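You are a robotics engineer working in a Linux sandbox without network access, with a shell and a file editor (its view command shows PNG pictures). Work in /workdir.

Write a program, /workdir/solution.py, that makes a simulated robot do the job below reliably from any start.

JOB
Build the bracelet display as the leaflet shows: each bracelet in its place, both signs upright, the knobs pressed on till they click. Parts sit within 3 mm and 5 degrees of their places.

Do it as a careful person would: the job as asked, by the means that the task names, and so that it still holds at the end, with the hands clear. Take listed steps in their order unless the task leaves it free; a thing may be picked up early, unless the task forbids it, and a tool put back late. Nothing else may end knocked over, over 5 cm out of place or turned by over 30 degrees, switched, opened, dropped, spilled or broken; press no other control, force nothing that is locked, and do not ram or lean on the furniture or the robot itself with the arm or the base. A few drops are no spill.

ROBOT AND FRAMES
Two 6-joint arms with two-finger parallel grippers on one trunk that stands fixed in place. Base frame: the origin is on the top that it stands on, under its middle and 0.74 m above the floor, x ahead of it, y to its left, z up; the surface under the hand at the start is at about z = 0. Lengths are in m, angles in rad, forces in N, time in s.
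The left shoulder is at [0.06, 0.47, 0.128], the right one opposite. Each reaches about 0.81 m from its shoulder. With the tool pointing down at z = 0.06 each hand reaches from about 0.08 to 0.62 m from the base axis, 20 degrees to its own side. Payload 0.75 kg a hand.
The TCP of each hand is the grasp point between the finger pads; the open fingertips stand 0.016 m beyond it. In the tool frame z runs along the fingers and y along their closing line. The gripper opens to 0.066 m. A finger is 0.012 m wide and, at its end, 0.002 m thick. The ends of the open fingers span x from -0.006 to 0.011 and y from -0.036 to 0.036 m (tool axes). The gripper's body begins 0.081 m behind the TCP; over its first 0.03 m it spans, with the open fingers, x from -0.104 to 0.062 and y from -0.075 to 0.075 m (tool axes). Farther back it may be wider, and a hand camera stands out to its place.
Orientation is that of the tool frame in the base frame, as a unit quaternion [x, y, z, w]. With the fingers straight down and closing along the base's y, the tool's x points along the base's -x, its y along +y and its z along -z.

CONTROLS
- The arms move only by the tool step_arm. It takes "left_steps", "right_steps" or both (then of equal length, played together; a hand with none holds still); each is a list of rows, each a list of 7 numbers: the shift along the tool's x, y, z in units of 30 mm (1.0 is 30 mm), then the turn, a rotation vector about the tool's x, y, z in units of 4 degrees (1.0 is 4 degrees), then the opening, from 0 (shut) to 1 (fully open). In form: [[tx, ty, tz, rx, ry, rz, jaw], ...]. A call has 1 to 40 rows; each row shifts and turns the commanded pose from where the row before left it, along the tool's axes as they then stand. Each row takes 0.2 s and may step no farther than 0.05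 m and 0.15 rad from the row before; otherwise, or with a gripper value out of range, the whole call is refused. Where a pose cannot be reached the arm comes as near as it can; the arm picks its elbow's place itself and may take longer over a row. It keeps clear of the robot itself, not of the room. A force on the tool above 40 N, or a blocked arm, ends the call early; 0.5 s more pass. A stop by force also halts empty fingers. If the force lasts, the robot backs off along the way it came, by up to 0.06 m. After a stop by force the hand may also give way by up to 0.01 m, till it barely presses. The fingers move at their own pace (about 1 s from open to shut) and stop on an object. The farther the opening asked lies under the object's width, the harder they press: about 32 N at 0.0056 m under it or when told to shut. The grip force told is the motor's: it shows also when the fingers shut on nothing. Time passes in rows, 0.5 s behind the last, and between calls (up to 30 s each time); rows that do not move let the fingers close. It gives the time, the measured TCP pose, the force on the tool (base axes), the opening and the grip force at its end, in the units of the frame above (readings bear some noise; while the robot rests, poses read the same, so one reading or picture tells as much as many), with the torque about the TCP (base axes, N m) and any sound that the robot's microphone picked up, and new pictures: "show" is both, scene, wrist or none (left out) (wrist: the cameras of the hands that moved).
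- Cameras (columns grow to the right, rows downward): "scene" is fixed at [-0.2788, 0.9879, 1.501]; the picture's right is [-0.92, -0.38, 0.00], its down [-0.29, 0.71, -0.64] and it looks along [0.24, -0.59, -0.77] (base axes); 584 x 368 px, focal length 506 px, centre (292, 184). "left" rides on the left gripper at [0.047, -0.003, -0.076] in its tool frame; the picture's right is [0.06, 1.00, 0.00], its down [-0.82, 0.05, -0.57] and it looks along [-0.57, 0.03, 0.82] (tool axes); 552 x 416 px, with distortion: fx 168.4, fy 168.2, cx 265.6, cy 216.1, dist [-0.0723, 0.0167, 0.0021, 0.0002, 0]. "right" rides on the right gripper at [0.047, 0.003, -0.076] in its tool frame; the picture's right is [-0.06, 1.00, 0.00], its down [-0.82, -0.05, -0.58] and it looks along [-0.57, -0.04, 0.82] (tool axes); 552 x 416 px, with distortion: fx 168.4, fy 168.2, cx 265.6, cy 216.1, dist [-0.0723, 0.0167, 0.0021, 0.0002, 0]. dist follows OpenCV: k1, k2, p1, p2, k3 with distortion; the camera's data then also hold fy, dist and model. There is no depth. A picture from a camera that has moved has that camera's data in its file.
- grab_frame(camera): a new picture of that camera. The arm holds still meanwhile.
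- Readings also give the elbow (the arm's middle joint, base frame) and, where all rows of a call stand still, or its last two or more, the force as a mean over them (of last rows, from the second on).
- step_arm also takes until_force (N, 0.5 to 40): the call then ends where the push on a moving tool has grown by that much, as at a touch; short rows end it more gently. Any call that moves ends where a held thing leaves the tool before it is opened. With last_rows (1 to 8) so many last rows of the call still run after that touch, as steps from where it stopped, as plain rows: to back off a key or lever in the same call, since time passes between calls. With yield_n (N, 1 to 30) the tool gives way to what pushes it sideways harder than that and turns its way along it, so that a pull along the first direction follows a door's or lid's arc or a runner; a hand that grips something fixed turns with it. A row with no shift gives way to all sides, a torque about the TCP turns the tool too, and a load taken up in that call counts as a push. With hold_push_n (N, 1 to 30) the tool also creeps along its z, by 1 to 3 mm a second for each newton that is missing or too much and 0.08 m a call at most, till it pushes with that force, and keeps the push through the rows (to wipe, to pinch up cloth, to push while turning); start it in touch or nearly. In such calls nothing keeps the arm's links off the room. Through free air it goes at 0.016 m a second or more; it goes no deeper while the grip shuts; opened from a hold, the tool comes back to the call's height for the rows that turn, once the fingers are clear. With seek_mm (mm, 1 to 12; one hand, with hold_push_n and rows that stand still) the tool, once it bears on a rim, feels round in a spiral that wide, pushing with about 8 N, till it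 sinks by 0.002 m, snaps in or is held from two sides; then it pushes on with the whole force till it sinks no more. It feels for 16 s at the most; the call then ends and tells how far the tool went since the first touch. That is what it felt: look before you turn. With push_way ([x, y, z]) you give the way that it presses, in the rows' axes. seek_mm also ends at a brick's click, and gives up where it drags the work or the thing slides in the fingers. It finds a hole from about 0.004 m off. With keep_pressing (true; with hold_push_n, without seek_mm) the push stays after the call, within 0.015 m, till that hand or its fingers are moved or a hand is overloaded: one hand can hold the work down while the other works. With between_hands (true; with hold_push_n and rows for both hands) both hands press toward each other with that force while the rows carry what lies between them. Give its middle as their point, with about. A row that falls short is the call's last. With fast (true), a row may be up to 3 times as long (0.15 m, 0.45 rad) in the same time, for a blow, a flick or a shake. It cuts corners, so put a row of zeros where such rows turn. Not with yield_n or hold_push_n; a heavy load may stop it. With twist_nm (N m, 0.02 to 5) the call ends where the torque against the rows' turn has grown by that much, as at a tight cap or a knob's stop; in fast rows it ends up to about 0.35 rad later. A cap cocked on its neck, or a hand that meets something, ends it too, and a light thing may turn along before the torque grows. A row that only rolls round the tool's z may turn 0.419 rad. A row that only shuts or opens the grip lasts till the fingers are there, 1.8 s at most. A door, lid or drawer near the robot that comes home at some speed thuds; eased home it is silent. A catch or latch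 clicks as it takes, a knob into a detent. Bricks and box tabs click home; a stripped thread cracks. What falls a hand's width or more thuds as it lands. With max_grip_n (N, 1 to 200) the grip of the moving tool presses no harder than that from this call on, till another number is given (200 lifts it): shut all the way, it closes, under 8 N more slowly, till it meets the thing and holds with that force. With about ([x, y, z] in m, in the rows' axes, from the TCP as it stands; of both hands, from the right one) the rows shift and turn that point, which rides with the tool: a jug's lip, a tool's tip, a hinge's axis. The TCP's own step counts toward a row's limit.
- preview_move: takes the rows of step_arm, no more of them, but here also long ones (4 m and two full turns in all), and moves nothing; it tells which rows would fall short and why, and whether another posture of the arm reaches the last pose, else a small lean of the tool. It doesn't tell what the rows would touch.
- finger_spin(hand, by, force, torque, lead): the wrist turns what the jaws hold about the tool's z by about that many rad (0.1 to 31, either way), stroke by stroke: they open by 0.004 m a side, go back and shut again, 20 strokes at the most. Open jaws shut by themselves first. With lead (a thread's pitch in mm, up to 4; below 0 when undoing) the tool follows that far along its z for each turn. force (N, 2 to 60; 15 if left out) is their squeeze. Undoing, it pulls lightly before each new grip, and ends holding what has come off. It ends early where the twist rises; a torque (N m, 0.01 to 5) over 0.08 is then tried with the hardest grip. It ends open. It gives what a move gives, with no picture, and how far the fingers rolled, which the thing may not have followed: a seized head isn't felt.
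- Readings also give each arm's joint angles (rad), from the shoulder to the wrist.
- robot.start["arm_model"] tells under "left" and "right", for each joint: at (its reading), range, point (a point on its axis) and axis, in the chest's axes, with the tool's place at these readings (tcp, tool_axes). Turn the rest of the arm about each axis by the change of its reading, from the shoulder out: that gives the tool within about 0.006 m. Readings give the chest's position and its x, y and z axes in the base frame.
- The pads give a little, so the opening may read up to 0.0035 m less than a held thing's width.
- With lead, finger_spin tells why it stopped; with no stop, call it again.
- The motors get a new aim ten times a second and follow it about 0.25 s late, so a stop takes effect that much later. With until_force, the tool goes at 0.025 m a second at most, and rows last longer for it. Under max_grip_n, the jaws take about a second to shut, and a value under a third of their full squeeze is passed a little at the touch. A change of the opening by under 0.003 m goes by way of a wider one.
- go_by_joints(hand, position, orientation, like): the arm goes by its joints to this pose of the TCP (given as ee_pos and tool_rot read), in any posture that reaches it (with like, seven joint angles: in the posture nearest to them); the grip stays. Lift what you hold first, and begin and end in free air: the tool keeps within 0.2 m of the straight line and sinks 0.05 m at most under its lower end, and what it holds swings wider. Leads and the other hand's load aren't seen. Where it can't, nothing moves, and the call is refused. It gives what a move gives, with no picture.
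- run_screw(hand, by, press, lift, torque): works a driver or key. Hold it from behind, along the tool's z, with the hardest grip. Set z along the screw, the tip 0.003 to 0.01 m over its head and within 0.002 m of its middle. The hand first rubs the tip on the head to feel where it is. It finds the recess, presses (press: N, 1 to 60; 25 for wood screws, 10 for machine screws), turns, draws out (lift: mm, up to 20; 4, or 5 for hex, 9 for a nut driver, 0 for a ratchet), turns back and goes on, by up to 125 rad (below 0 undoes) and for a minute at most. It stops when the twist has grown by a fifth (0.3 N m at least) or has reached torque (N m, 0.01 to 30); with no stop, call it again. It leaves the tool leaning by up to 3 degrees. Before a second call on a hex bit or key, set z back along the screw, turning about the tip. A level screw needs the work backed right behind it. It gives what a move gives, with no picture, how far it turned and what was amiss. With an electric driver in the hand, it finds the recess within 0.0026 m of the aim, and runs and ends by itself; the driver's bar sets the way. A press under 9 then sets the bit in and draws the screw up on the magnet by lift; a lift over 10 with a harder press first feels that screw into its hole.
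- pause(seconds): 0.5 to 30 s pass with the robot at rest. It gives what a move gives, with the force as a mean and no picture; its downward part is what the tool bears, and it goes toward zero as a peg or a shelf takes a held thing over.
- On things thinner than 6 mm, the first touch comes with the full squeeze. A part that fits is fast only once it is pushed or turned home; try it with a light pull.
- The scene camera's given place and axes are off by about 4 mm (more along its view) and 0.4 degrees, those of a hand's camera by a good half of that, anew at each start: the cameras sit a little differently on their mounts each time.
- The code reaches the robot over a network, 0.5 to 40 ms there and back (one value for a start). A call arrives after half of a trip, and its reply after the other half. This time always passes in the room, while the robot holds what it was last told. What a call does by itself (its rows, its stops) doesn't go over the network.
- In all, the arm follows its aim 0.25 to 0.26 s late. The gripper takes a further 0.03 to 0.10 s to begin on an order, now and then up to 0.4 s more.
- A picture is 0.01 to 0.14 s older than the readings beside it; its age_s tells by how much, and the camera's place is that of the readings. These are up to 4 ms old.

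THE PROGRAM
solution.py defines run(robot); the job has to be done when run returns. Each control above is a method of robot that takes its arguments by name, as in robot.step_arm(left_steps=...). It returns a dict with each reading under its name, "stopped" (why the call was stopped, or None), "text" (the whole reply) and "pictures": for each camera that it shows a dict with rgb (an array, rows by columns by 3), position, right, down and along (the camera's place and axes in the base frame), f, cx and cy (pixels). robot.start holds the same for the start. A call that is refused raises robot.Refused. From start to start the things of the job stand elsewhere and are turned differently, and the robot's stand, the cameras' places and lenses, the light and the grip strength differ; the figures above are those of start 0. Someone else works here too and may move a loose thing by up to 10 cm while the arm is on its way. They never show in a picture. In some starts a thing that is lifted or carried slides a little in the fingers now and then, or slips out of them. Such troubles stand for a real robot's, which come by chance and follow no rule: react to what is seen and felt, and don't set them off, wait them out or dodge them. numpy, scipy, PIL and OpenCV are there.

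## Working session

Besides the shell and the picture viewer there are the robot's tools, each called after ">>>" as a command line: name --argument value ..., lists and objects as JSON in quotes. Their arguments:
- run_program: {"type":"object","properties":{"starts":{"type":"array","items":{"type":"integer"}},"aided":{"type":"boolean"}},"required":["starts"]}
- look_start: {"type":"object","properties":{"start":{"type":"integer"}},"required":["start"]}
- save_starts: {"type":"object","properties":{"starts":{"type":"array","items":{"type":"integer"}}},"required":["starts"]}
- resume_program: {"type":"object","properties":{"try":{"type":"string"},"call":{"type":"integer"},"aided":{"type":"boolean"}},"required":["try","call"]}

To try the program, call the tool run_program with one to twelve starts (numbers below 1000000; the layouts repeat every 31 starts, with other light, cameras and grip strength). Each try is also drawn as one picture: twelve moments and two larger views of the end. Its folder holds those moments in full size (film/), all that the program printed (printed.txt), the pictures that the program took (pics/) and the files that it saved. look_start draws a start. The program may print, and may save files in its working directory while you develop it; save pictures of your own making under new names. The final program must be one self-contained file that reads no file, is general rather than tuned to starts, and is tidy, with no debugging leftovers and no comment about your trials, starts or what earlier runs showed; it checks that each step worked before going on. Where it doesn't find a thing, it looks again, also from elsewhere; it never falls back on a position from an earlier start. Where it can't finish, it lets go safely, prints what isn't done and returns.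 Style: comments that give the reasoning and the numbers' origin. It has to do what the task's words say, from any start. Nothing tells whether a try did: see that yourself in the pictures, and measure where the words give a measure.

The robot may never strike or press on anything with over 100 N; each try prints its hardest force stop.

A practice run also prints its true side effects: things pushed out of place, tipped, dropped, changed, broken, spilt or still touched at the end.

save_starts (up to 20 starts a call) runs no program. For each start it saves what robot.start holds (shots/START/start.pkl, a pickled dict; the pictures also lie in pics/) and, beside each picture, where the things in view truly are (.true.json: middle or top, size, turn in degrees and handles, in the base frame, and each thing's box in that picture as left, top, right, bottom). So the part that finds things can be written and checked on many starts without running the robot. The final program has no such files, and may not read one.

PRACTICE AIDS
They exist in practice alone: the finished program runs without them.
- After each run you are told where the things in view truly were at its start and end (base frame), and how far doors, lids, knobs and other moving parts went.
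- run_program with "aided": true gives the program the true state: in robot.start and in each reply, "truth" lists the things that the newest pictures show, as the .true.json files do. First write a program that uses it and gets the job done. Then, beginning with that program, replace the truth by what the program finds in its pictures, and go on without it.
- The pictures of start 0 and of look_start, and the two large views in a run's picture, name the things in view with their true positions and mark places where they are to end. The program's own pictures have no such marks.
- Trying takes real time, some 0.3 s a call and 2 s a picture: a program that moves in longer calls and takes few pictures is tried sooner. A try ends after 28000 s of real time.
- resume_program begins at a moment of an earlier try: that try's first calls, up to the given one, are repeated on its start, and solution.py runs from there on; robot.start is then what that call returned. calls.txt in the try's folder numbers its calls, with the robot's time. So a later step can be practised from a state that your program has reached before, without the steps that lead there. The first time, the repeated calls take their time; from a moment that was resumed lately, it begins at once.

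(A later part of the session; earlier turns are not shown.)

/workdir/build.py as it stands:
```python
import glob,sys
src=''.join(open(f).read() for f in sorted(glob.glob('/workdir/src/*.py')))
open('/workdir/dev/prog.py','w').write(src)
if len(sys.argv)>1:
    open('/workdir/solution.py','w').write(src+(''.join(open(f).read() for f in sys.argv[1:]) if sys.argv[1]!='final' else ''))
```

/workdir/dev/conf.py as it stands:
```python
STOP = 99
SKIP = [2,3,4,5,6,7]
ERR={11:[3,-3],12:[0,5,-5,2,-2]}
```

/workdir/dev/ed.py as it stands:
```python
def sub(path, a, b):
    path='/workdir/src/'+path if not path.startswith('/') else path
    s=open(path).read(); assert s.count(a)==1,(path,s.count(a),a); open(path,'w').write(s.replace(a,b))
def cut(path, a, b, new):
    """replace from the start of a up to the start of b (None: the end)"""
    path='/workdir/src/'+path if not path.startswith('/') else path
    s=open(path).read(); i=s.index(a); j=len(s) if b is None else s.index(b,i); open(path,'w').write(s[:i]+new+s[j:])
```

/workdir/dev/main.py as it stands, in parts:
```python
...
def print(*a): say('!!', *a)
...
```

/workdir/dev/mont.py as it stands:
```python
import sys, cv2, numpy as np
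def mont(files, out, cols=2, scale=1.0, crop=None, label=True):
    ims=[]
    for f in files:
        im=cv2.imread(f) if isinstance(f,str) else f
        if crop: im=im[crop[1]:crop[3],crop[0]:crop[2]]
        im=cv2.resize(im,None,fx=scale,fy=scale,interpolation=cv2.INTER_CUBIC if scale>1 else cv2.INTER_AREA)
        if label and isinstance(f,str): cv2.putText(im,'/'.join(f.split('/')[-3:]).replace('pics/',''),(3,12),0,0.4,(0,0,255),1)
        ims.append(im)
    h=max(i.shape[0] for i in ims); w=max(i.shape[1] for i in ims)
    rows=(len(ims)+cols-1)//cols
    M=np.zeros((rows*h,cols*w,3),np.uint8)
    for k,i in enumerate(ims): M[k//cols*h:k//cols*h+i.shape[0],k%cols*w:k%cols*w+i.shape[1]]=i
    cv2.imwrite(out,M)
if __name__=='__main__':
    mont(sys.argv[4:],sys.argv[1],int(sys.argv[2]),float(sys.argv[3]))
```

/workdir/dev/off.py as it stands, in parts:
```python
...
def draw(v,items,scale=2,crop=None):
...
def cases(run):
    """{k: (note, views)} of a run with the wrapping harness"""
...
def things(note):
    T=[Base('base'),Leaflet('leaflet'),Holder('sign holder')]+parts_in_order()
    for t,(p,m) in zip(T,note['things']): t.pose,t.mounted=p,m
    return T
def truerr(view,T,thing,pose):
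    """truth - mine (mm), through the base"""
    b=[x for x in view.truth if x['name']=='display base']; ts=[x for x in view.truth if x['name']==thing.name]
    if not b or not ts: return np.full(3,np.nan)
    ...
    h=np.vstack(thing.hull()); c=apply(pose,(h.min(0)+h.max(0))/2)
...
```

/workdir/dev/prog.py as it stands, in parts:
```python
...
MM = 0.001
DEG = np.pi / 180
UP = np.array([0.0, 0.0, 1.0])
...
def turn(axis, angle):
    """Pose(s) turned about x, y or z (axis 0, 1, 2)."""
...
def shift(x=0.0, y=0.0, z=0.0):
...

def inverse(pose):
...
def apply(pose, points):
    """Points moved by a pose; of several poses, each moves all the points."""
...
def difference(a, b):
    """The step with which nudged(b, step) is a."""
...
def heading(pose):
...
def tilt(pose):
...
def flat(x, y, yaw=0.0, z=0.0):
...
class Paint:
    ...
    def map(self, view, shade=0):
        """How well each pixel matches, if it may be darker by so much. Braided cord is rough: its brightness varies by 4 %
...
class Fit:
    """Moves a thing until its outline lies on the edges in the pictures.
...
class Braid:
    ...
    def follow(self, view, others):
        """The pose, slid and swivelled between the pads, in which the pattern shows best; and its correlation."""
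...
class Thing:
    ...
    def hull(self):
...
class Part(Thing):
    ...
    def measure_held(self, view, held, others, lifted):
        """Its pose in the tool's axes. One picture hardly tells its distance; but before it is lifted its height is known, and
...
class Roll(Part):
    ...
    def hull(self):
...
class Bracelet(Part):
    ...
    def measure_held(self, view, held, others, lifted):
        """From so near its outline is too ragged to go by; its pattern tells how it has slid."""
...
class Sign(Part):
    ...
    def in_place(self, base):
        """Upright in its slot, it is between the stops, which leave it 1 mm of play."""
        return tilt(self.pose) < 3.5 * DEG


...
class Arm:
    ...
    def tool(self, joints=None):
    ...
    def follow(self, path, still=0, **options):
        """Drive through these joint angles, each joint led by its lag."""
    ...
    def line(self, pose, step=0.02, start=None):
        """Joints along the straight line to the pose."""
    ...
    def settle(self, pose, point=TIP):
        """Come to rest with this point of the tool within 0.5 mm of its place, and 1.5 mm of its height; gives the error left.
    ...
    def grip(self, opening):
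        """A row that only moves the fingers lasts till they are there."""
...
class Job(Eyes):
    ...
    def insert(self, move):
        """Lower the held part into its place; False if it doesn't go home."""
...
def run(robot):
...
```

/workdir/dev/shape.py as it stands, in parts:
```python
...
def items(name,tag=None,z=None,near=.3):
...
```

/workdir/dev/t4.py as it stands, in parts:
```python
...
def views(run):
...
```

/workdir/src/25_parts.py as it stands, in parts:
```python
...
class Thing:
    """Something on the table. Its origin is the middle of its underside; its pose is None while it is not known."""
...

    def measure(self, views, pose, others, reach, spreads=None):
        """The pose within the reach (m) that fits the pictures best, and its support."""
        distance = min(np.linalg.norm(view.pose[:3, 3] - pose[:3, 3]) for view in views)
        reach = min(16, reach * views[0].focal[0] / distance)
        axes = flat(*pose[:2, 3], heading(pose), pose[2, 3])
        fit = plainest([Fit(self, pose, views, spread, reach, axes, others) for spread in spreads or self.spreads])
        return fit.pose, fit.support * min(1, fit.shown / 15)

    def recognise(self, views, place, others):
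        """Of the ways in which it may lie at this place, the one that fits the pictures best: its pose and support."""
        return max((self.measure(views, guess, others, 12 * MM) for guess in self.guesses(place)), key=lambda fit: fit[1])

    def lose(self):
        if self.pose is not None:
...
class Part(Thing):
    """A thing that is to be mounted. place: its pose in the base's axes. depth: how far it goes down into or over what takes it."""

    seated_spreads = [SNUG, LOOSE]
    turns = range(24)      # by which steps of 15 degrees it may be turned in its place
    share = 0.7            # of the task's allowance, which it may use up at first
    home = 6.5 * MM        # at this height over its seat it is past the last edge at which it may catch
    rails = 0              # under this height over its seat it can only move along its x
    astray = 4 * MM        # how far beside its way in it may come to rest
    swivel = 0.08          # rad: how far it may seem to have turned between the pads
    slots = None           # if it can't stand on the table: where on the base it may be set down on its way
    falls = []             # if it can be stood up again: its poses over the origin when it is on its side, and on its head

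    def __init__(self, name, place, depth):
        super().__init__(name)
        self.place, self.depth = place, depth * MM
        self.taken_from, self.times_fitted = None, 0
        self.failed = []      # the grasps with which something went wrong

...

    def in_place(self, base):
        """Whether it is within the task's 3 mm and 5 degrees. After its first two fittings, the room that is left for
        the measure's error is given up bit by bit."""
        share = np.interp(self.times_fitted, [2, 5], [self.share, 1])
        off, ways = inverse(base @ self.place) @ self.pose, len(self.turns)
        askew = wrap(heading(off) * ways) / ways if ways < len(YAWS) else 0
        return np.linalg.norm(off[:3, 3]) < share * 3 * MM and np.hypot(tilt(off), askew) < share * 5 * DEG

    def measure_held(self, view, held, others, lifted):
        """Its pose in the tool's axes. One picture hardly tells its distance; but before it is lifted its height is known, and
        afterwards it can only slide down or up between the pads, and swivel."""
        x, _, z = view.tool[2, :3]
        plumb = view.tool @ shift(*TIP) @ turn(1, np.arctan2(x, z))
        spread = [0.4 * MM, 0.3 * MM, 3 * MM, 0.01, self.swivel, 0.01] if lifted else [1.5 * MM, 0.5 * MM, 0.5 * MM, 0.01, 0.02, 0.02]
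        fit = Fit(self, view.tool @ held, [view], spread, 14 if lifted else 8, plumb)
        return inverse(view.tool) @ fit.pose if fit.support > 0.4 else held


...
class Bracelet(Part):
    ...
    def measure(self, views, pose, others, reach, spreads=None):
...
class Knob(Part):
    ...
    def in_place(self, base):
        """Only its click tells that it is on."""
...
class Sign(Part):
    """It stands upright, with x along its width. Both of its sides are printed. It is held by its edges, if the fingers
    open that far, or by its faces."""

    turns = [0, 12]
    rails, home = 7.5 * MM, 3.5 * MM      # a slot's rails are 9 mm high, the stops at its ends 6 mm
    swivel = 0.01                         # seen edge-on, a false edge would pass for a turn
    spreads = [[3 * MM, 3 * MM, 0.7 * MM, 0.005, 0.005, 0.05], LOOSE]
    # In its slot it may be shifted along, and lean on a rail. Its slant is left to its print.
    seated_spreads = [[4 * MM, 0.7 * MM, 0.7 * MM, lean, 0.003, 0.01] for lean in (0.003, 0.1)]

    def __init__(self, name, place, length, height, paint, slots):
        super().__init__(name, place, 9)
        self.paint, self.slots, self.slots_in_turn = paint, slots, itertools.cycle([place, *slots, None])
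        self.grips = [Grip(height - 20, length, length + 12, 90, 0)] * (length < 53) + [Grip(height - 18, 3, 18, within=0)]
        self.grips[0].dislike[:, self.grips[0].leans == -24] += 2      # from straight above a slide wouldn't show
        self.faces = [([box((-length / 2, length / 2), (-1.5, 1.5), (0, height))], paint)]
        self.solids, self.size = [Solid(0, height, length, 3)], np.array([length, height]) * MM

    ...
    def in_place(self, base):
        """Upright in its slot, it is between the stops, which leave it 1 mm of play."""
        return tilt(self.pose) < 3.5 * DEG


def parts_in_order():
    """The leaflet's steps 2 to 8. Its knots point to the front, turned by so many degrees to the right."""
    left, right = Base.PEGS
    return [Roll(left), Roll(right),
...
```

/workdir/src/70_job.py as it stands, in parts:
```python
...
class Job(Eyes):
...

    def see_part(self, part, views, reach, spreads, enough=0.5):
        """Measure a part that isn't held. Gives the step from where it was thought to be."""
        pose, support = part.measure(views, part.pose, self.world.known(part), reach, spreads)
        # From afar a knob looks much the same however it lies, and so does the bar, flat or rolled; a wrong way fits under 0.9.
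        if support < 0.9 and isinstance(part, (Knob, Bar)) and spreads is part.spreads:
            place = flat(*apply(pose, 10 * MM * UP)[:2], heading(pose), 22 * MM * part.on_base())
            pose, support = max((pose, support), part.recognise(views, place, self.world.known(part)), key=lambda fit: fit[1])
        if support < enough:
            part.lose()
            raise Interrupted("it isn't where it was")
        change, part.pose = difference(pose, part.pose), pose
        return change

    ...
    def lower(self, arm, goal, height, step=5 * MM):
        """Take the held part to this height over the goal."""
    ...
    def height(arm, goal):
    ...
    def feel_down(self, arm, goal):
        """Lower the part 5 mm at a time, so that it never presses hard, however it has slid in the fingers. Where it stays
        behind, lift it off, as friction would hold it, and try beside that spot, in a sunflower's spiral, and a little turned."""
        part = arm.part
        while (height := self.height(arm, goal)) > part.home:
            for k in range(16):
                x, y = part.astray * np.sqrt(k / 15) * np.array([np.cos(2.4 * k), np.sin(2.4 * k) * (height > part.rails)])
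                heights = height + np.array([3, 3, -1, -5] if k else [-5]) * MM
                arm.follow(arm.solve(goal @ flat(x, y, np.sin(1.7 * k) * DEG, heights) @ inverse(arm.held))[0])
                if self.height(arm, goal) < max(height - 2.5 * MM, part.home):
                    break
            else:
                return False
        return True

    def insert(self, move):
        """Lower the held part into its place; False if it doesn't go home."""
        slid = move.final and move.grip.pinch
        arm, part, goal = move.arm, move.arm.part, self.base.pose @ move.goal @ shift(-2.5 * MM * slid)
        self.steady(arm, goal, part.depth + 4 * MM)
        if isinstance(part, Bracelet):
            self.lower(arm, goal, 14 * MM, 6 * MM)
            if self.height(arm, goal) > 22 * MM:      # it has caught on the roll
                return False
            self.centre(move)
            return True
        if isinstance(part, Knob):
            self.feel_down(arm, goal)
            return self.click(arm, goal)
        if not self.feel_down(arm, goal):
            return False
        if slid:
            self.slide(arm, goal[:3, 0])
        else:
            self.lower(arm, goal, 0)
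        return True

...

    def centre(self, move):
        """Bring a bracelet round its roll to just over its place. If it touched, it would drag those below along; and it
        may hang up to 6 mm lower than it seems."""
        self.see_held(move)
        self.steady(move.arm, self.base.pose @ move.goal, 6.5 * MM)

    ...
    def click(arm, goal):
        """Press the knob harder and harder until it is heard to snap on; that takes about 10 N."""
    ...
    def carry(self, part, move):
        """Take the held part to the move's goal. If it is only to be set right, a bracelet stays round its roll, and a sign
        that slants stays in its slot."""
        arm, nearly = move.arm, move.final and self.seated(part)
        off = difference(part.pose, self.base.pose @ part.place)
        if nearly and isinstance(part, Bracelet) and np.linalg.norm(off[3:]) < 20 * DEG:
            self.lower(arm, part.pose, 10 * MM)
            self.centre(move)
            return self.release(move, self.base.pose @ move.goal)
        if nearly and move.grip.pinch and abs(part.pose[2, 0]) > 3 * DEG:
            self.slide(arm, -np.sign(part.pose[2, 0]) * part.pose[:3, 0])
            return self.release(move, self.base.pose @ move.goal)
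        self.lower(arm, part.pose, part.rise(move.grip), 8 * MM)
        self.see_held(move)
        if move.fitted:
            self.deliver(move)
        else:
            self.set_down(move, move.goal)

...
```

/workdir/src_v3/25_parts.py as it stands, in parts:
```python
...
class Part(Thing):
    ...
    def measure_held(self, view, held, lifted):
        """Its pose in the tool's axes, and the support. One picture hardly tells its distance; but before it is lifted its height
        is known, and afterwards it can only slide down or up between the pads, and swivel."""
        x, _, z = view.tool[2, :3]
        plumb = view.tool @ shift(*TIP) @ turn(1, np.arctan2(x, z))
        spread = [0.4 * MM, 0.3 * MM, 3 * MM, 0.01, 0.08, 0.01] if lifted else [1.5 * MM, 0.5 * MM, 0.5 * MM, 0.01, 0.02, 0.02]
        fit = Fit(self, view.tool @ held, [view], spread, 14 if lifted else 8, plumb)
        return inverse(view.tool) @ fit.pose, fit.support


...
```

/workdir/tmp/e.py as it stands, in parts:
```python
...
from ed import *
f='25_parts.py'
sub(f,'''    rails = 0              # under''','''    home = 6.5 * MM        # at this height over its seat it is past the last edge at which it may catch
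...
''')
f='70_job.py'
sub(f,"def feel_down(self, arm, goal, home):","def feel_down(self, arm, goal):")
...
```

```bash
cd /workdir; python3 - <<'E'
import sys; sys.path.insert(0,'dev')
from ed import *
cut('25_parts.py','''    def measure(self, views, pose, others, reach, spreads=None):
        """Either it is level''','''    def in_place(self, base):
        """Upright''','''    def measure(self, views, pose, others, reach, spreads=None):
        """In a slot it stands upright, or leans on a rail by 4 to 7 degrees. And it is level, or has one corner on a stop and is
        off that way by up to 12 mm; against a dark ground only its print shows that slant."""
        slant, half = self.slant(views[0], pose) - np.arcsin(pose[2, 0]), self.size[0] / 2
        level, offs = flat(*pose[:2, 3], heading(pose), pose[2, 3] - abs(pose[2, 0]) * half), [0]
        if abs(slant) * half > 1.65 * MM:      # on a stop, its middle is 3 mm higher
            level = level @ shift(z=max(abs(slant) * half, 3 * MM)) @ turn(1, np.sign(slant) * max(abs(slant), 3 * MM / half))
            offs = np.sign(slant) * np.array([0, -4, -8]) * MM
        fits = [Thing.measure(self, views, level @ shift(off) @ turn(0, lean * DEG), others, reach, spreads) + (lean,)
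                for off in offs for lean in (0, 6, -6)]
        return max(fits, key=lambda fit: fit[1] - 0.01 * abs(fit[2]))[:2]

''')
sub('25_parts.py','''    # In its slot it may be shifted along, and lean on a rail. Its slant is left to its print.
    seated_spreads = [[4 * MM, 0.7 * MM, 0.7 * MM, lean, 0.003, 0.01] for lean in (0.003, 0.1)]
''','''    seated_spreads = [[4 * MM, 0.7 * MM, 0.7 * MM, 0.01, 0.003, 0.01]]
''')
E
python3 build.py; cat > dev/t91.py <<'E'
from off import *
from multiprocessing import Pool
def one(run):
    C=cases(run); out=[]; last=None
    for k,(n,V) in C.items():
        if 'sign' not in n['thing'] or n['what']!='look' or len(V)<2 or V[0].rgb.tobytes()==last: continue
        last=V[0].rgb.tobytes(); T=things(n); t=[x for x in T if x.name==n['thing']][0]; G=T[0].pose@t.place
        seated=np.linalg.norm((G-n['pose'])[:3,3])<.02; start=G if seated else t.pose
        oth=[x for x in T if x is not t and x.pose is not None]
        if seated:      # as see_base does
            for v in V:
                f=Fit(T[0],T[0].pose,[v],[.005,.005,.002,.005,.005,.02],18,others=oth[1:]+[t],riders=[p for p in T if p.mounted and isinstance(p,(Roll,Bar))])
                if f.support>.6: v.pose,v.covers=T[0].pose@inverse(f.pose)@v.pose,{}
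        tr=[x for x in V[0].truth if x['name']==t.name]
        if not tr: continue
        tr=tr[0]; e=truerr(V[0],T,t,start); p,s=t.measure(V,start,oth,.006 if seated else .012,t.seated_spreads if seated else t.spreads)
        sl=-np.arcsin(p[2,0])/DEG; ln=np.arcsin(p[2,1])/DEG
        each=[Thing.measure(t,V,start@turn(0,l*DEG),oth,.006,t.seated_spreads)[1] for l in(0,6,-6)]
        kind='absent' if np.linalg.norm(e)>30 else 'level' if tr['tilt']<3 else 'slant' if tr['centre'][2]-start[2,3]-t.size[1]/2>.0015 else 'lean'
        out.append((run[-7:],k,t.name[0],seated,kind,tr['tilt'],sl,ln,s,each))
    return out
R=[x for o in Pool(6).map(one,sorted(r for a in sys.argv[1:] for r in glob.glob('runs/%s*'%a))) for x in o]
import itertools as it
for key,g in it.groupby(sorted(R,key=lambda x:x[2:5]),key=lambda x:x[2:5]):
    g=list(g); print(key,len(g),'support',np.sort([x[8] for x in g])[[0,min(1,len(g)-1),len(g)//2,-1]],'slant',np.sort(np.abs([x[6] for x in g]))[[0,-1]],'lean',np.sort(np.abs([x[7] for x in g]))[[0,-1]])
    for x in g:
        if key[2] in('lean','absent') or key[2]=='level' and np.hypot(x[6],x[7])>2.5 or x[8]<.68: print('    ',x[0],x[1],'t%d'%x[5],'%.1f %.1f %.2f'%x[6:9],np.array(x[9]))
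E
time python3 dev/t91.py 036 037
```

```text
('h', np.False_, 'level') 11 support [0.87 0.93 0.97 1.  ] slant [0.   1.01] lean [0.01 3.44]
     _start8 85 t0 -1.0 3.4 0.87 [0.83 0.9  0.57]
('h', np.True_, 'lean') 8 support [0.8  0.82 0.9  0.98] slant [0.   0.05] lean [4.94 6.48]
     start11 86 t6 -0.0 -5.7 0.98 [0.84 0.48 0.99]
     start11 88 t6 0.0 -5.9 0.94 [0.82 0.42 0.95]
     start11 102 t7 0.0 -6.5 0.92 [0.6  0.51 0.94]
     start14 120 t7 0.0 -6.3 0.80 [0.59 0.47 0.81]
     start15 135 t5 0.0 -5.3 0.84 [0.76 0.66 0.85]
     start15 137 t5 -0.0 -6.1 0.87 [0.74 0.29 0.87]
     _start5 79 t4 -0.0 4.9 0.82 [0.69 0.89 0.32]
     _start5 81 t4 0.0 5.5 0.90 [0.7  0.88 0.29]
('h', np.True_, 'level') 59 support [0.75 0.78 0.88 0.95] slant [0.   0.04] lean [0.01 0.94]
('h', np.True_, 'slant') 31 support [0.78 0.8  0.89 0.95] slant [4.9  6.26] lean [0.01 4.84]
('p', np.False_, 'absent') 1 support [0.56 0.56 0.56 0.56] slant [0.01 0.01] lean [0.01 0.01]
     start11 41 t0 -0.0 0.0 0.56 [0.51 0.52 0.36]
('p', np.False_, 'level') 14 support [0.8  0.83 0.92 0.97] slant [0.01 0.09] lean [0.   0.12]
('p', np.True_, 'absent') 1 support [0.28 0.28 0.28 0.28] slant [0. 0.] lean [0.49 0.49]
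     start11 40 t0 -0.0 -0.5 0.28 [0.26 0.21 0.31]
('p', np.True_, 'level') 34 support [0.85 0.86 0.97 1.  ] slant [0.   0.07] lean [0.   0.47]
('p', np.True_, 'slant') 28 support [0.81 0.82 0.94 1.  ] slant [6.92 8.81] lean [0.02 1.07]
real	0m33.163s
user	1m1.238s
sys	0m2.848s
```

```bash
cd /workdir; echo price; for r in runs/037*; do sed -n '/CHECKPOINT 11/,/CHECKPOINT 12/p' $r/out.txt | grep '^ feel' | cut -c7-50 | tr '\n' '|'; done; echo; echo header;  for r in runs/037*; do sed -n '/CHECKPOINT 12/,$p' $r/out.txt | grep '^ feel' | cut -c7-60 | grep 'o\| .* .* ' | tr '\n' '|'; done; echo; sed -n '/ERR -5/,/ERR 2/p' runs/037_start0/out.txt | grep -v 'base\|look' | cut -c1-130
```

```text
price
7 1|7 2|8 4 4 o4 o4 o4 o1|10 5 4 o4 o4 o2|8 4 -0|7 1|10 6 4 3|7 4 0|9 6 6 o6 o6 o6 o6 o6 o6 o5 o-0|9 5 1|7 5 o5 o5 o5 o5 o5 o5 o4 1|8 5 4 o4 o4 o4 o4 o4 o4 o4 o4 o4 o4 o4 o4 o1|7 3|6 3|6 0|8 5 4 o4 o4 o4 o0|8 3|10 4 3|6 2|10 6 2|6 3|7 1|8 5 3|8 4 0|9 4 -0|8 4 3|9 4 -1|8 4 4 o4 o4 o4 o4 o4 o7 o4 o4 o4 o4 o4 o4 o-|9 5 2|11 6 3|10 6 2|8 3|11 7 2|7 7 o7 o6 o3|7 4 4 o3|7 1|7 5 o5 o5 o5 o6 o3|8 2|6 6 o3|8 4 4 o-0|9 6 6 o6 o5 o6 o6 o6 o3|8 3|9 5 4 o4 o4 o3|7 3|7 2|8 4 4 o4 o4 o0|
header
7 5 o4 3|9 8 o6 7 o7 o7 o6 o7 o7 o6 o6 o7 o7 o7 o6 o6 o6 o7 o6|10 o10 o10 o10 o10 o10 o10 o10 o11 o10 o10 o10 o11 o10|11 o11 o11 o10 o11 o10 o11 o11 o10 o11 o11 o11 o11 o10|10 9 o9 o9 o9 o9 o9 o10 o9 o9 o9 o9 o9 o9 o9 o9 o9|7 5 o5 o5 o5 o5 o4 o5 o5 o5 o5 o4 o4 o5 o4 o5 o4|12 o11 11 o10 o7 4 o4 o4 o4 o4 o4 o5 o5 o5 o4 o5 o4 o5|8 4 4 o4 o4 o4 o4 o4 o4 o4 o4 o4 o4 o4 o4 o4 o4 o4|12 o12 o6 3|11 7 6 o6 o4 4 o5 o5 o4 o5 o5 o5 o4 o5 o5 o4 o4 o4 o4 |10 7 5 o5 o5 o5 o5 o5 o5 o5 o5 o5 o5 o5 o5 o5 o5 o5|9 8 o8 o5 4 o2|8 6 o8 o5 3|9 5 5 o4 o2|7 7 o7 o7 o7 o7 o4 2|11 5 4 o4 o4 o4 o1|7 5 o3|8 7 o7 o4 1|7 5 o5 o5 o5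 o-1|9 7 o7 o4 4 o3|9 4 4 o4 o4 o4 o3|8 4 4 o4 o4 o2|8 8 o8 o5 5 o4 o2|8 5 4 o4 o3|7 6 o8 o6 o8 o2|9 5 4 o3|7 6 o4 4 o2|8 7 o8 o5 5 o5 o5 o5 o1|8 4 4 o4 o4 o4 o4 o4 o4 o4 o4 o3|10 6 6 o5 o5 o5 o5 o5 o5 o4 o4 o2|8 8 o8 o3|8 8 o8 o7 o7 o4 1|7 8 o7 o7 o7 o2|8 7 o7 o7 o7 o7 o7 o7 o4 4 o7 o7 o7 o7 o7 o7 o7 o6 o7 |7 7 o7 o7 o7 o7 o6 o6 o6 o6 o6 o6 o6 o3|9 7 o8 o4 4 o2|
!! ERR -5
header c514 r g0 y180 l-12 $0.3 
 held#99 0.80 w1.7 [-0.0 -0.3 -0.0][0.4 -0.1 -0.0] T[0.6 -0.4 0.5]y-0
 held#100 0.90  [0.2 0.0 -1.8][0.0 0.1 0.3] T[0.5 0.8 -0.9]y0
 held#101 0.86  [0.5 0.0 -3.0][0.0 0.2 0.1] T[0.4 0.8 -4.4]y0
 feel 9 8 o6 7 o7 o7 o6 o7 o7 o6 o6 o7 o7 o7 o6 o6 o6 o7 o6
 held#103 0.88  [0.3 -0.0 -1.4][-0.0 -0.2 -0.2] T[0.2 -0.8 -4.9]y-0t6
 feel 10 o10 o10 o10 o10 o10 o10 o10 o11 o10 o10 o10 o11 o10 o10 o10
 held#105 0.68  [0.0 0.0 -1.0][0.2 0.1 0.3] T[-0.8 -0.5 -8.1]y0t6
 feel 11 o11 o11 o10 o11 o10 o11 o11 o10 o11 o11 o11 o11 o10 o11 o11
 held#107 0.85  [-0.3 -0.0 1.0][-0.2 -0.2 -0.3] T[0.9 -0.8 -6.0]y-0t5
 feel 10 9 o9 o9 o9 o9 o9 o10 o9 o9 o9 o9 o9 o9 o9 o9 o9
!! it doesn't go into its place
 held#109 0.81  [0.2 0.0 -1.2][0.1 0.0 0.3] T[1.0 -0.5 -7.7]y0t5
 release [1.3 1.5 11.2]
header c646 r g0 y180 l-12 $0.3 
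 slant 6.0 of -0.2
 held#115 0.81 w1.8 [0.5 0.4 0.1][-0.5 0.3 0.1] T[0.7 1.4 1.0]y-0t5
 release [1.1 0.2 2.5]
 slant 0.0 of 0.6
!! ERR 2
```

```bash
cd /workdir; python3 - <<'E'
import cv2,glob,numpy as np
ims=[]
for k in (99,100,101,103,105,107):
    im=cv2.imread(glob.glob('runs/037_start0/o%03d_*'%k)[0])[20:520,400:660]; im=np.uint8(255*(im/255.)**.7); cv2.putText(im,str(k),(3,16),0,.6,(0,0,255),2); ims.append(im)
cv2.imwrite('tmp/a.png',np.hstack(ims))
E
for r in runs/037* runs/036*; do sed -n '/CHECKPOINT 11/,$p' $r/out.txt | awk '/^price/{p="P"} /^header/{p="H"} /^ held/ && /T\[/ && !/ w/{split($0,a,"T\\["); split(a[2],b,"[] ]"); if (b[3]>2||b[3]<-2) printf "%s%s:%s ",p,substr($1,5),b[3]}'; echo -n "|"; done
```

```text
P#48:2.5 P#61:2.8 H#101:-4.4 H#103:-4.9 H#105:-8.1 H#107:-6.0 H#109:-7.7 H#121:-2.1 H#123:-2.3 H#144:-2.4 |P#58:2.1 P#64:2.9 P#77:3.8 P#78:3.2 |P#60:2.1 P#61:2.3 H#82:2.1 H#83:2.7 |P#47:2.1 P#59:2.7 P#60:2.7 P#86:4.1 P#87:3.5 P#99:3.9 P#100:2.5 P#112:2.2 P#113:2.3 |P#47:3.2 P#48:2.4 P#61:2.3 P#67:2.3 P#81:2.1 |P#52:2.6 P#64:2.1 P#65:2.1 P#75:2.4 |P#41:4.8 P#47:3.9 P#48:2.6 P#61:2.6 P#67:3.1 P#68:2.2 P#80:3.7 P#81:4.0 |P#41:2.2 P#47:3.0 P#48:2.9 P#61:2.1 |P#61:2.2 P#67:3.7 P#68:3.5 P#80:2.6 H#89:-4.0 H#95:2.2 H#133:2.2 |P#52:3.1 P#66:2.2 P#72:2.2 H#81:2.7 H#101:2.3 H#102:2.3 |H#51:2.2 |
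```

View /workdir/tmp/a.png

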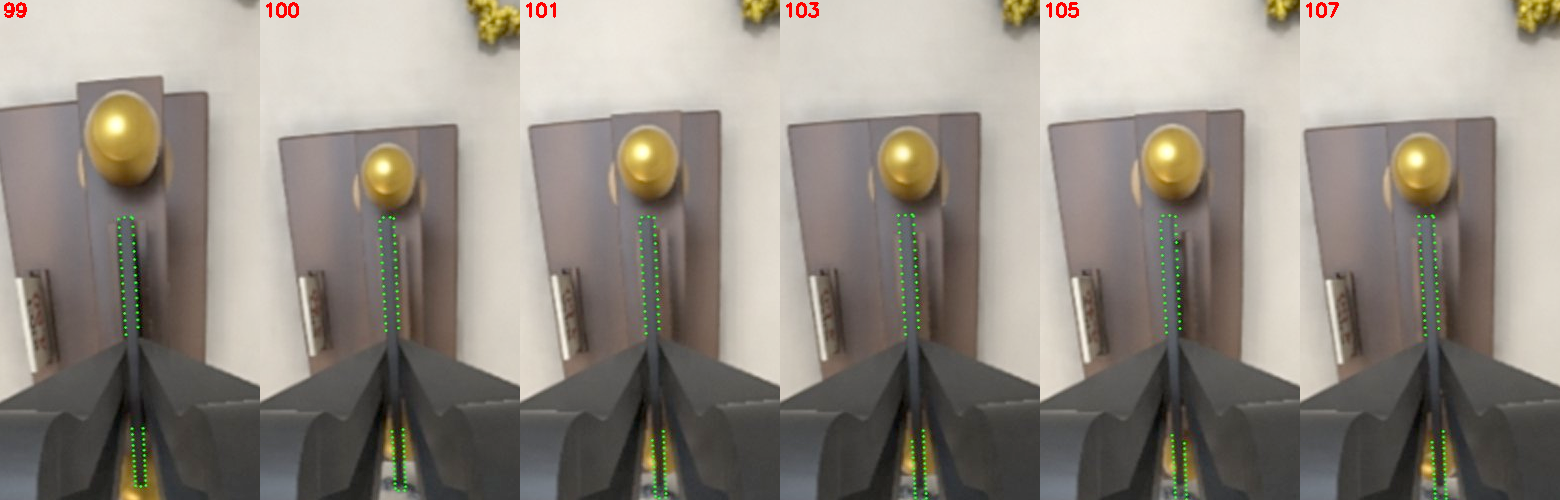

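```bash
cd /workdir; cat > dev/t92.py <<'E'
from off import *
from multiprocessing import Pool
def one(run):
    C=cases(run); out=[]; h0=None
    for k,(n,V) in C.items():
        if n['what']!='held' or not any(a in n['thing'] for a in sys.argv[1].split(',')): continue
        v=V[0]; T=things(n); ts=[x for x in T if x.name==n['thing']]; t=ts[0]
        tr=[x for x in v.truth if x['name']==t.name]
        if not tr: continue
        tr=min(tr,key=lambda x:np.linalg.norm(np.array(x['centre'])-n['pose'][:3,3])); h=np.vstack(t.hull()); c=(h.min(0)+h.max(0))/2
        before=v.tool@n['held']; prev=C.get(k-1)
        first=prev and prev[0]['what'] in('last','base') and (h0 is None or np.abs(n['held']-hl).max()>1e-6)
        hl=inverse(v.tool)@n['pose']
        if first: h0=hl; z0=tr['centre'][2]-apply(n['pose'],c)[2]; out.append((run[-7:],k,t.name[0],'grasp',z0*1e3,0,0,v.opening,tr['tilt'])); continue
        oth=[x for x in T if x is not t and x.pose is not None]
        p=t.measure_held(v,h0,oth,True); true=tr['centre'][2]-apply(v.tool@h0,c)[2]-z0
        out.append((run[-7:],k,t.name[0],'lift',true*1e3,(apply(v.tool@p,c)-apply(v.tool@h0,c))[2]*1e3,0,v.opening,tr['tilt']))
    return out
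R=[x for o in Pool(6).map(one,sorted(r for a in sys.argv[2:] for r in glob.glob('runs/%s*'%a))) for x in o]
import itertools as it
key=lambda x:(x[2],x[7]<.005,x[3])
for k,g in it.groupby(sorted(R,key=key),key=key):
    g=list(g); print(k,len(g),'true',np.percentile([x[4] for x in g],[0,5,50,95,100]),'meas',np.percentile([x[5] for x in g],[0,5,50,95,100]))
    if k[2]=='lift': print('   ',*['%s#%d %.1f/%.1f'%(x[0][-2:],x[1],x[4],x[5]) for x in g if abs(x[4])>2.5 or abs(x[5])>2.6])
E
python3 dev/t92.py sign 036 037 034
```

```text
('h', True, 'grasp') 81 true [-1.61 -0.85  0.43  1.7   2.65] meas [0. 0. 0. 0. 0.]
('h', True, 'lift') 140 true [-5.72 -0.59  0.16  0.8   1.37] meas [-3.66 -2.01 -0.22  1.53  3.75]
    t0#70 0.3/3.4 t0#125 1.1/3.3 t0#127 1.4/3.8 14#110 0.0/-3.7 t5#75 -0.1/3.3 t8#89 -5.7/-1.2
('p', False, 'grasp') 46 true [-0.99 -0.45  0.8   2.96  7.31] meas [0. 0. 0. 0. 0.]
('p', False, 'lift') 92 true [-3.32 -0.58  0.17  0.71  0.91] meas [-6.53 -3.01 -1.09  0.23  1.52]
    13#86 -0.0/-2.9 13#87 0.3/-3.0 15#51 -0.1/-2.8 15#52 0.4/-2.9 t3#40 -0.1/-5.8 t3#41 -0.1/-6.5 t3#47 0.7/-3.0 t3#48 -0.1/-2.7 t3#81 0.6/-2.9 t5#47 -0.3/-3.0 t5#48 0.1/-2.8 t8#40 -3.3/-3.3 t8#41 -3.3/-3.3
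('p', True, 'grasp') 3 true [-0.12 -0.    1.04  1.38  1.42] meas [0. 0. 0. 0. 0.]
('p', True, 'lift') 6 true [-0.09 -0.09  0.2   0.5   0.57] meas [-0.73 -0.61 -0.2   0.32  0.43]
   
```

```bash
cd /workdir; python3 - <<'E'
import sys; sys.path.insert(0,'dev')
from ed import *
sub('25_parts.py','''    rails = 0              # under this height over its seat it can only move along its x
''','')
sub('25_parts.py','''    swivel = 0.08          # rad: how far it may seem to have turned between the pads
''','')
sub('25_parts.py','0.01, self.swivel, 0.01]','0.01, 0.08, 0.01]')
sub('25_parts.py','''    rails, home = 7.5 * MM, 3.5 * MM      # a slot's rails are 9 mm high, the stops at its ends 6 mm
    swivel = 0.01                         # seen edge-on, a false edge would pass for a turn
''','''    home = 5.5 * MM      # a slot's rails are 9 mm high, the stops at its ends 6 mm
    enough = 0.65        # an empty slot fits up to 0.56, a sign 0.75 or more
''')
sub('25_parts.py','''        self.grips[0].dislike[:, self.grips[0].leans == -24] += 2      # from straight above a slide wouldn't show
''','')
sub('25_parts.py','0.01 * abs(fit[2]))[:2]','0.007 * abs(fit[2]))[:2]')
sub('25_parts.py','''        return tilt(self.pose) < 3.5 * DEG
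''','''        return tilt(self.pose) < 3.5 * DEG

    def measure_held(self, view, held, others, lifted):
        """Seen edge-on, a false edge would pass for a slide or a turn. A real slide is felt in the slot."""
        return held if lifted else super().measure_held(view, held, others, lifted)
''')
sub('70_job.py','''spreads, enough=0.5):''','''spreads, enough=None):''')
sub('70_job.py','''if support < enough:''','''if support < (enough or part.enough):''')
sub('70_job.py','''np.array([np.cos(2.4 * k), np.sin(2.4 * k) * (height > part.rails)])''','''np.array([np.cos(2.4 * k), np.sin(2.4 * k)])''')
cut('70_job.py','''        if isinstance(part, Knob):
            self.feel_down''','''    def centre(self''','''        home = self.feel_down(arm, goal)
        if isinstance(part, Knob):
            return self.click(arm, goal)
        if slid:
            self.slide(move, shift(z=max(self.height(arm, goal) - 2.5 * MM, 1.5 * MM)) @ goal, goal[:3, 0])
        elif home:
            self.lower(arm, goal, 0)
        return home or isinstance(part, Sign)      # a slot can't be missed: that sign has slid down in the fingers, and is in

    @staticmethod
    def slide(move, pose, way):
        """Slide a sign from this pose along its slot, off the stop behind it and up against the other. Let go there, it drops in.

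        A pinched sign swivels where a corner meets a stop, so that can't be felt. That is why it is always aimed 2.5 mm over
        one stop and then slid; the swivel takes its foot 3 mm farther.
        """
        arm = move.arm
        tool = shift(*(7 if move.grip.pinch else 4) * MM * way[:2]) @ pose @ inverse(arm.held)
        arm.follow(arm.line(tool, 2 * MM), still=1)
        if move.grip.pinch:      # in dropping it may come to lean on a rail: a second pinch sets it upright
            arm.grip(8 * MM)
            arm.settle(tool)
            arm.grip(0)

''')
sub('70_job.py','''        if nearly and move.grip.pinch and abs(part.pose[2, 0]) > 3 * DEG:
            self.slide(arm, -np.sign''','''        if nearly and isinstance(part, Sign) and abs(part.pose[2, 0]) > 3 * DEG:
            self.slide(move, part.pose, -np.sign''')
E
SKIP='[2,3,4,5,6,7]' ./mk.sh; echo "ERR={11:[2,-2,0],12:[0,4,-4,2,-2,0,0]}" >> dev/conf.py; python3 build.py dev/logtail.py dev/main.py dev/conf.py dev/guard.py; python3 dev/t91.py 037 | grep -v '^ '; awk 'length>136' src/*.py
```

```text
('h', np.False_, 'level') 10 support [0.87 0.93 0.97 1.  ] slant [0.   1.01] lean [0.01 3.44]
('h', np.True_, 'lean') 8 support [0.8  0.82 0.9  0.98] slant [0.   0.05] lean [4.94 6.48]
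('h', np.True_, 'level') 56 support [0.75 0.78 0.88 0.95] slant [0.   0.06] lean [0.01 4.17]
('h', np.True_, 'slant') 29 support [0.78 0.8  0.89 0.95] slant [4.91 6.26] lean [0.01 4.84]
('p', np.False_, 'absent') 1 support [0.56 0.56 0.56 0.56] slant [0.01 0.01] lean [0.01 0.01]
('p', np.False_, 'level') 13 support [0.8  0.86 0.92 0.97] slant [0.01 0.09] lean [0.   6.02]
('p', np.True_, 'absent') 1 support [0.32 0.32 0.32 0.32] slant [0. 0.] lean [5.89 5.89]
('p', np.True_, 'level') 33 support [0.85 0.86 0.97 1.  ] slant [0.   0.07] lean [0.   0.47]
('p', np.True_, 'slant') 28 support [0.81 0.82 0.94 1.  ] slant [6.92 8.81] lean [0.02 1.07]
```

```bash
cd /workdir; python3 dev/t91.py 037 | grep '^ .* t0 '; cat > dev/t93.py <<'E'
from off import *
ims=[]
for spec in sys.argv[1:]:
    run,k=spec.split(':'); n,V=cases(glob.glob('runs/%s*'%run)[0])[int(k)]; T=things(n); t=[x for x in T if x.name==n['thing']][0]; G=T[0].pose@t.place
    oth=[x for x in T if x is not t and x.pose is not None]
    for v in V:
        f=Fit(T[0],T[0].pose,[v],[.005,.005,.002,.005,.005,.02],18,others=oth[1:]+[t],riders=[p for p in T if p.mounted and isinstance(p,(Roll,Bar))])
        if f.support>.6: v.pose,v.covers=T[0].pose@inverse(f.pose)@v.pose,{}
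    for l in (0,6,-6):
        p,s=Thing.measure(t,V,G@turn(0,l*DEG),oth,.006,t.seated_spreads); print(spec,l,'%.2f'%s,difference(p,G)*np.r_[1e3,1e3,1e3,57,57,57])
        ims.append(np.uint8(255*(draw(V[1],[(t.faces,p)],3,(80,170))/255.)**.7))
cv2.imwrite('tmp/a.png',np.hstack(ims))
E
```

```text
     _start8 85 t0 -1.0 3.4 0.87 [0.83 0.9  0.57]
     _start5 123 t0 0.0 4.2 0.87 [0.84 0.83 0.52]
     _start8 92 t0 -0.1 4.1 0.94 [0.91 0.94 0.6 ]
     start11 41 t0 -0.0 0.0 0.56 [0.51 0.52 0.36]
     _start5 37 t0 0.0 -6.0 0.89 [0.87 0.78 0.87]
     start11 40 t0 -0.0 -5.9 0.32 [0.26 0.21 0.31]
```

```bash
cd /workdir; python3 dev/t93.py 037_start5:123 037_start8:92; grep -h 'look#123 ' runs/037_start5/out.txt; grep -h 'look#92 ' runs/037_start8/out.txt
```

```text
037_start5:123 0 0.84 [ 0.91 -0.52  0.15 -0.01 -0.47  0.88]
037_start5:123 6 0.83 [-2.05 -0.21 -0.14  0.26  4.33 -0.25]
037_start5:123 -6 0.52 [ 1.99 -0.75  0.09 -0.22 -5.12  0.92]
037_start8:92 0 0.91 [ 0.41  1.37 -0.84 -0.09 -0.24  0.5 ]
037_start8:92 6 0.94 [-2.11  2.52 -0.76  1.59  3.84 -0.09]
037_start8:92 -6 0.60 [ 2.08  1.07  0.52 -1.88 -4.56  0.28]
 look#123 0.87 [-0.2 1.6 0.1][-0.0 -0.1 0.8] T[-0.5 0.6 0.5]y-1
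 look#92 0.88 [0.4 1.1 -0.7][-0.0 -0.0 0.5] T[1.9 -0.6 0.8]y-0
```

View /workdir/tmp/a.png

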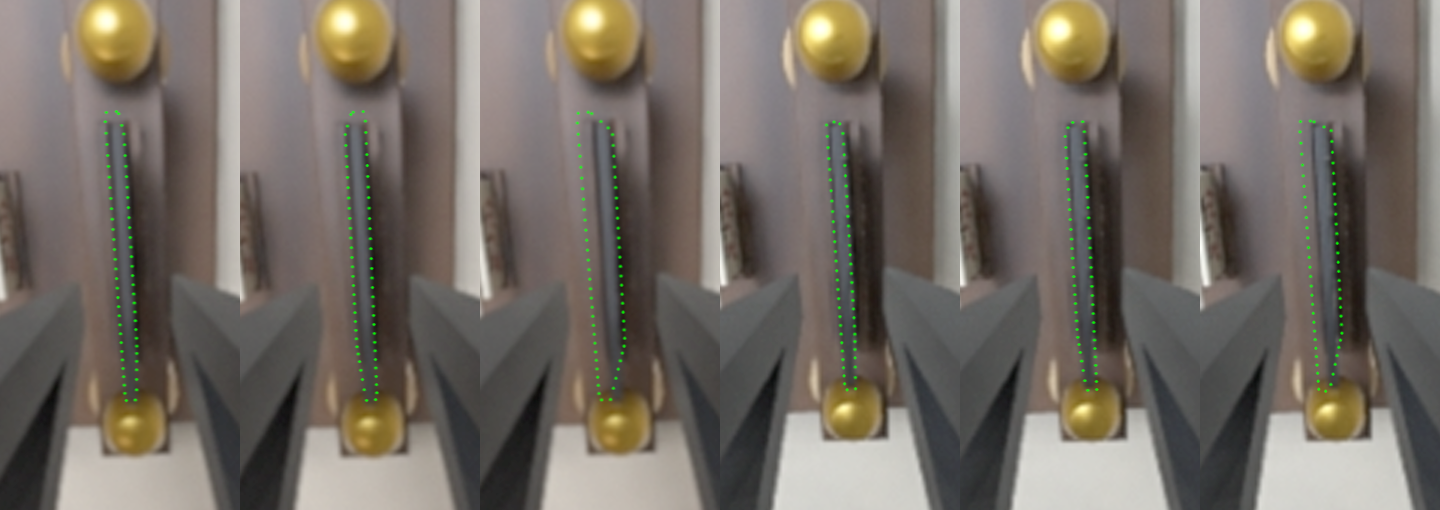

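```bash
cd /workdir; sed -i "s/ln=np.arcsin(p\[2,1\])\/DEG/ln=apply(inverse(start)@p,t.size[1]*UP)[1]*1e3/; s/np.sort(np.abs(\[x\[7\] for x in g\]))\[\[0,-1\]\]/np.sort(np.abs([x[7] for x in g]))[[0,min(1,len(g)-1),-min(3,len(g)),-min(2,len(g)),-1]]/" dev/t91.py; python3 dev/t91.py 036 037 | grep -v '^ ' | grep True | sed 's/.*True_,//'
```

```text
 'lean') 8 support [0.8  0.82 0.9  0.98] slant [0.   0.05] lean [3.14 3.86 4.96 5.08 5.16]
 'level') 59 support [0.75 0.78 0.88 0.95] slant [0.   0.06] lean [0.   0.01 1.09 1.23 1.8 ]
 'slant') 31 support [0.78 0.8  0.89 0.95] slant [4.9  6.26] lean [0.02 0.05 1.25 1.29 3.11]
 'absent') 1 support [0.32 0.32 0.32 0.32] slant [0. 0.] lean [3.47 3.47 3.47 3.47 3.47]
 'level') 34 support [0.85 0.86 0.97 1.  ] slant [0.   0.07] lean [0.05 0.06 1.05 1.06 1.13]
 'slant') 28 support [0.81 0.82 0.94 1.  ] slant [6.92 8.81] lean [0.03 0.17 1.03 1.14 2.25]
```

```bash
cd /workdir; python3 - <<'E'
import sys; sys.path.insert(0,'dev')
from ed import *
sub('25_parts.py','''                for off in offs for lean in (0, 6, -6)]''','''                for off in offs for lean in ([0, 6, -6] if spreads is self.seated_spreads else [0])]''')
sub('25_parts.py','''        """Upright in its slot, it is between the stops, which leave it 1 mm of play."""
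        return tilt(self.pose) < 3.5 * DEG
''','''        """Level in its slot, it is between the stops, which leave it 1 mm of play. If it leans, its top is over 3 mm aside."""
        off = inverse(base @ self.place) @ self.pose
        return abs(off[2, 0]) < 3 * DEG and abs(apply(off, self.size[1] * UP)[1]) < 2.7 * MM
''')
E
python3 build.py dev/logtail.py dev/main.py dev/conf.py dev/guard.py; awk 'length>136' src/*.py; python3 -m pyflakes dev/prog.py 2>&1 | head -3
```

```text
python3.13: No module named pyflakes
```

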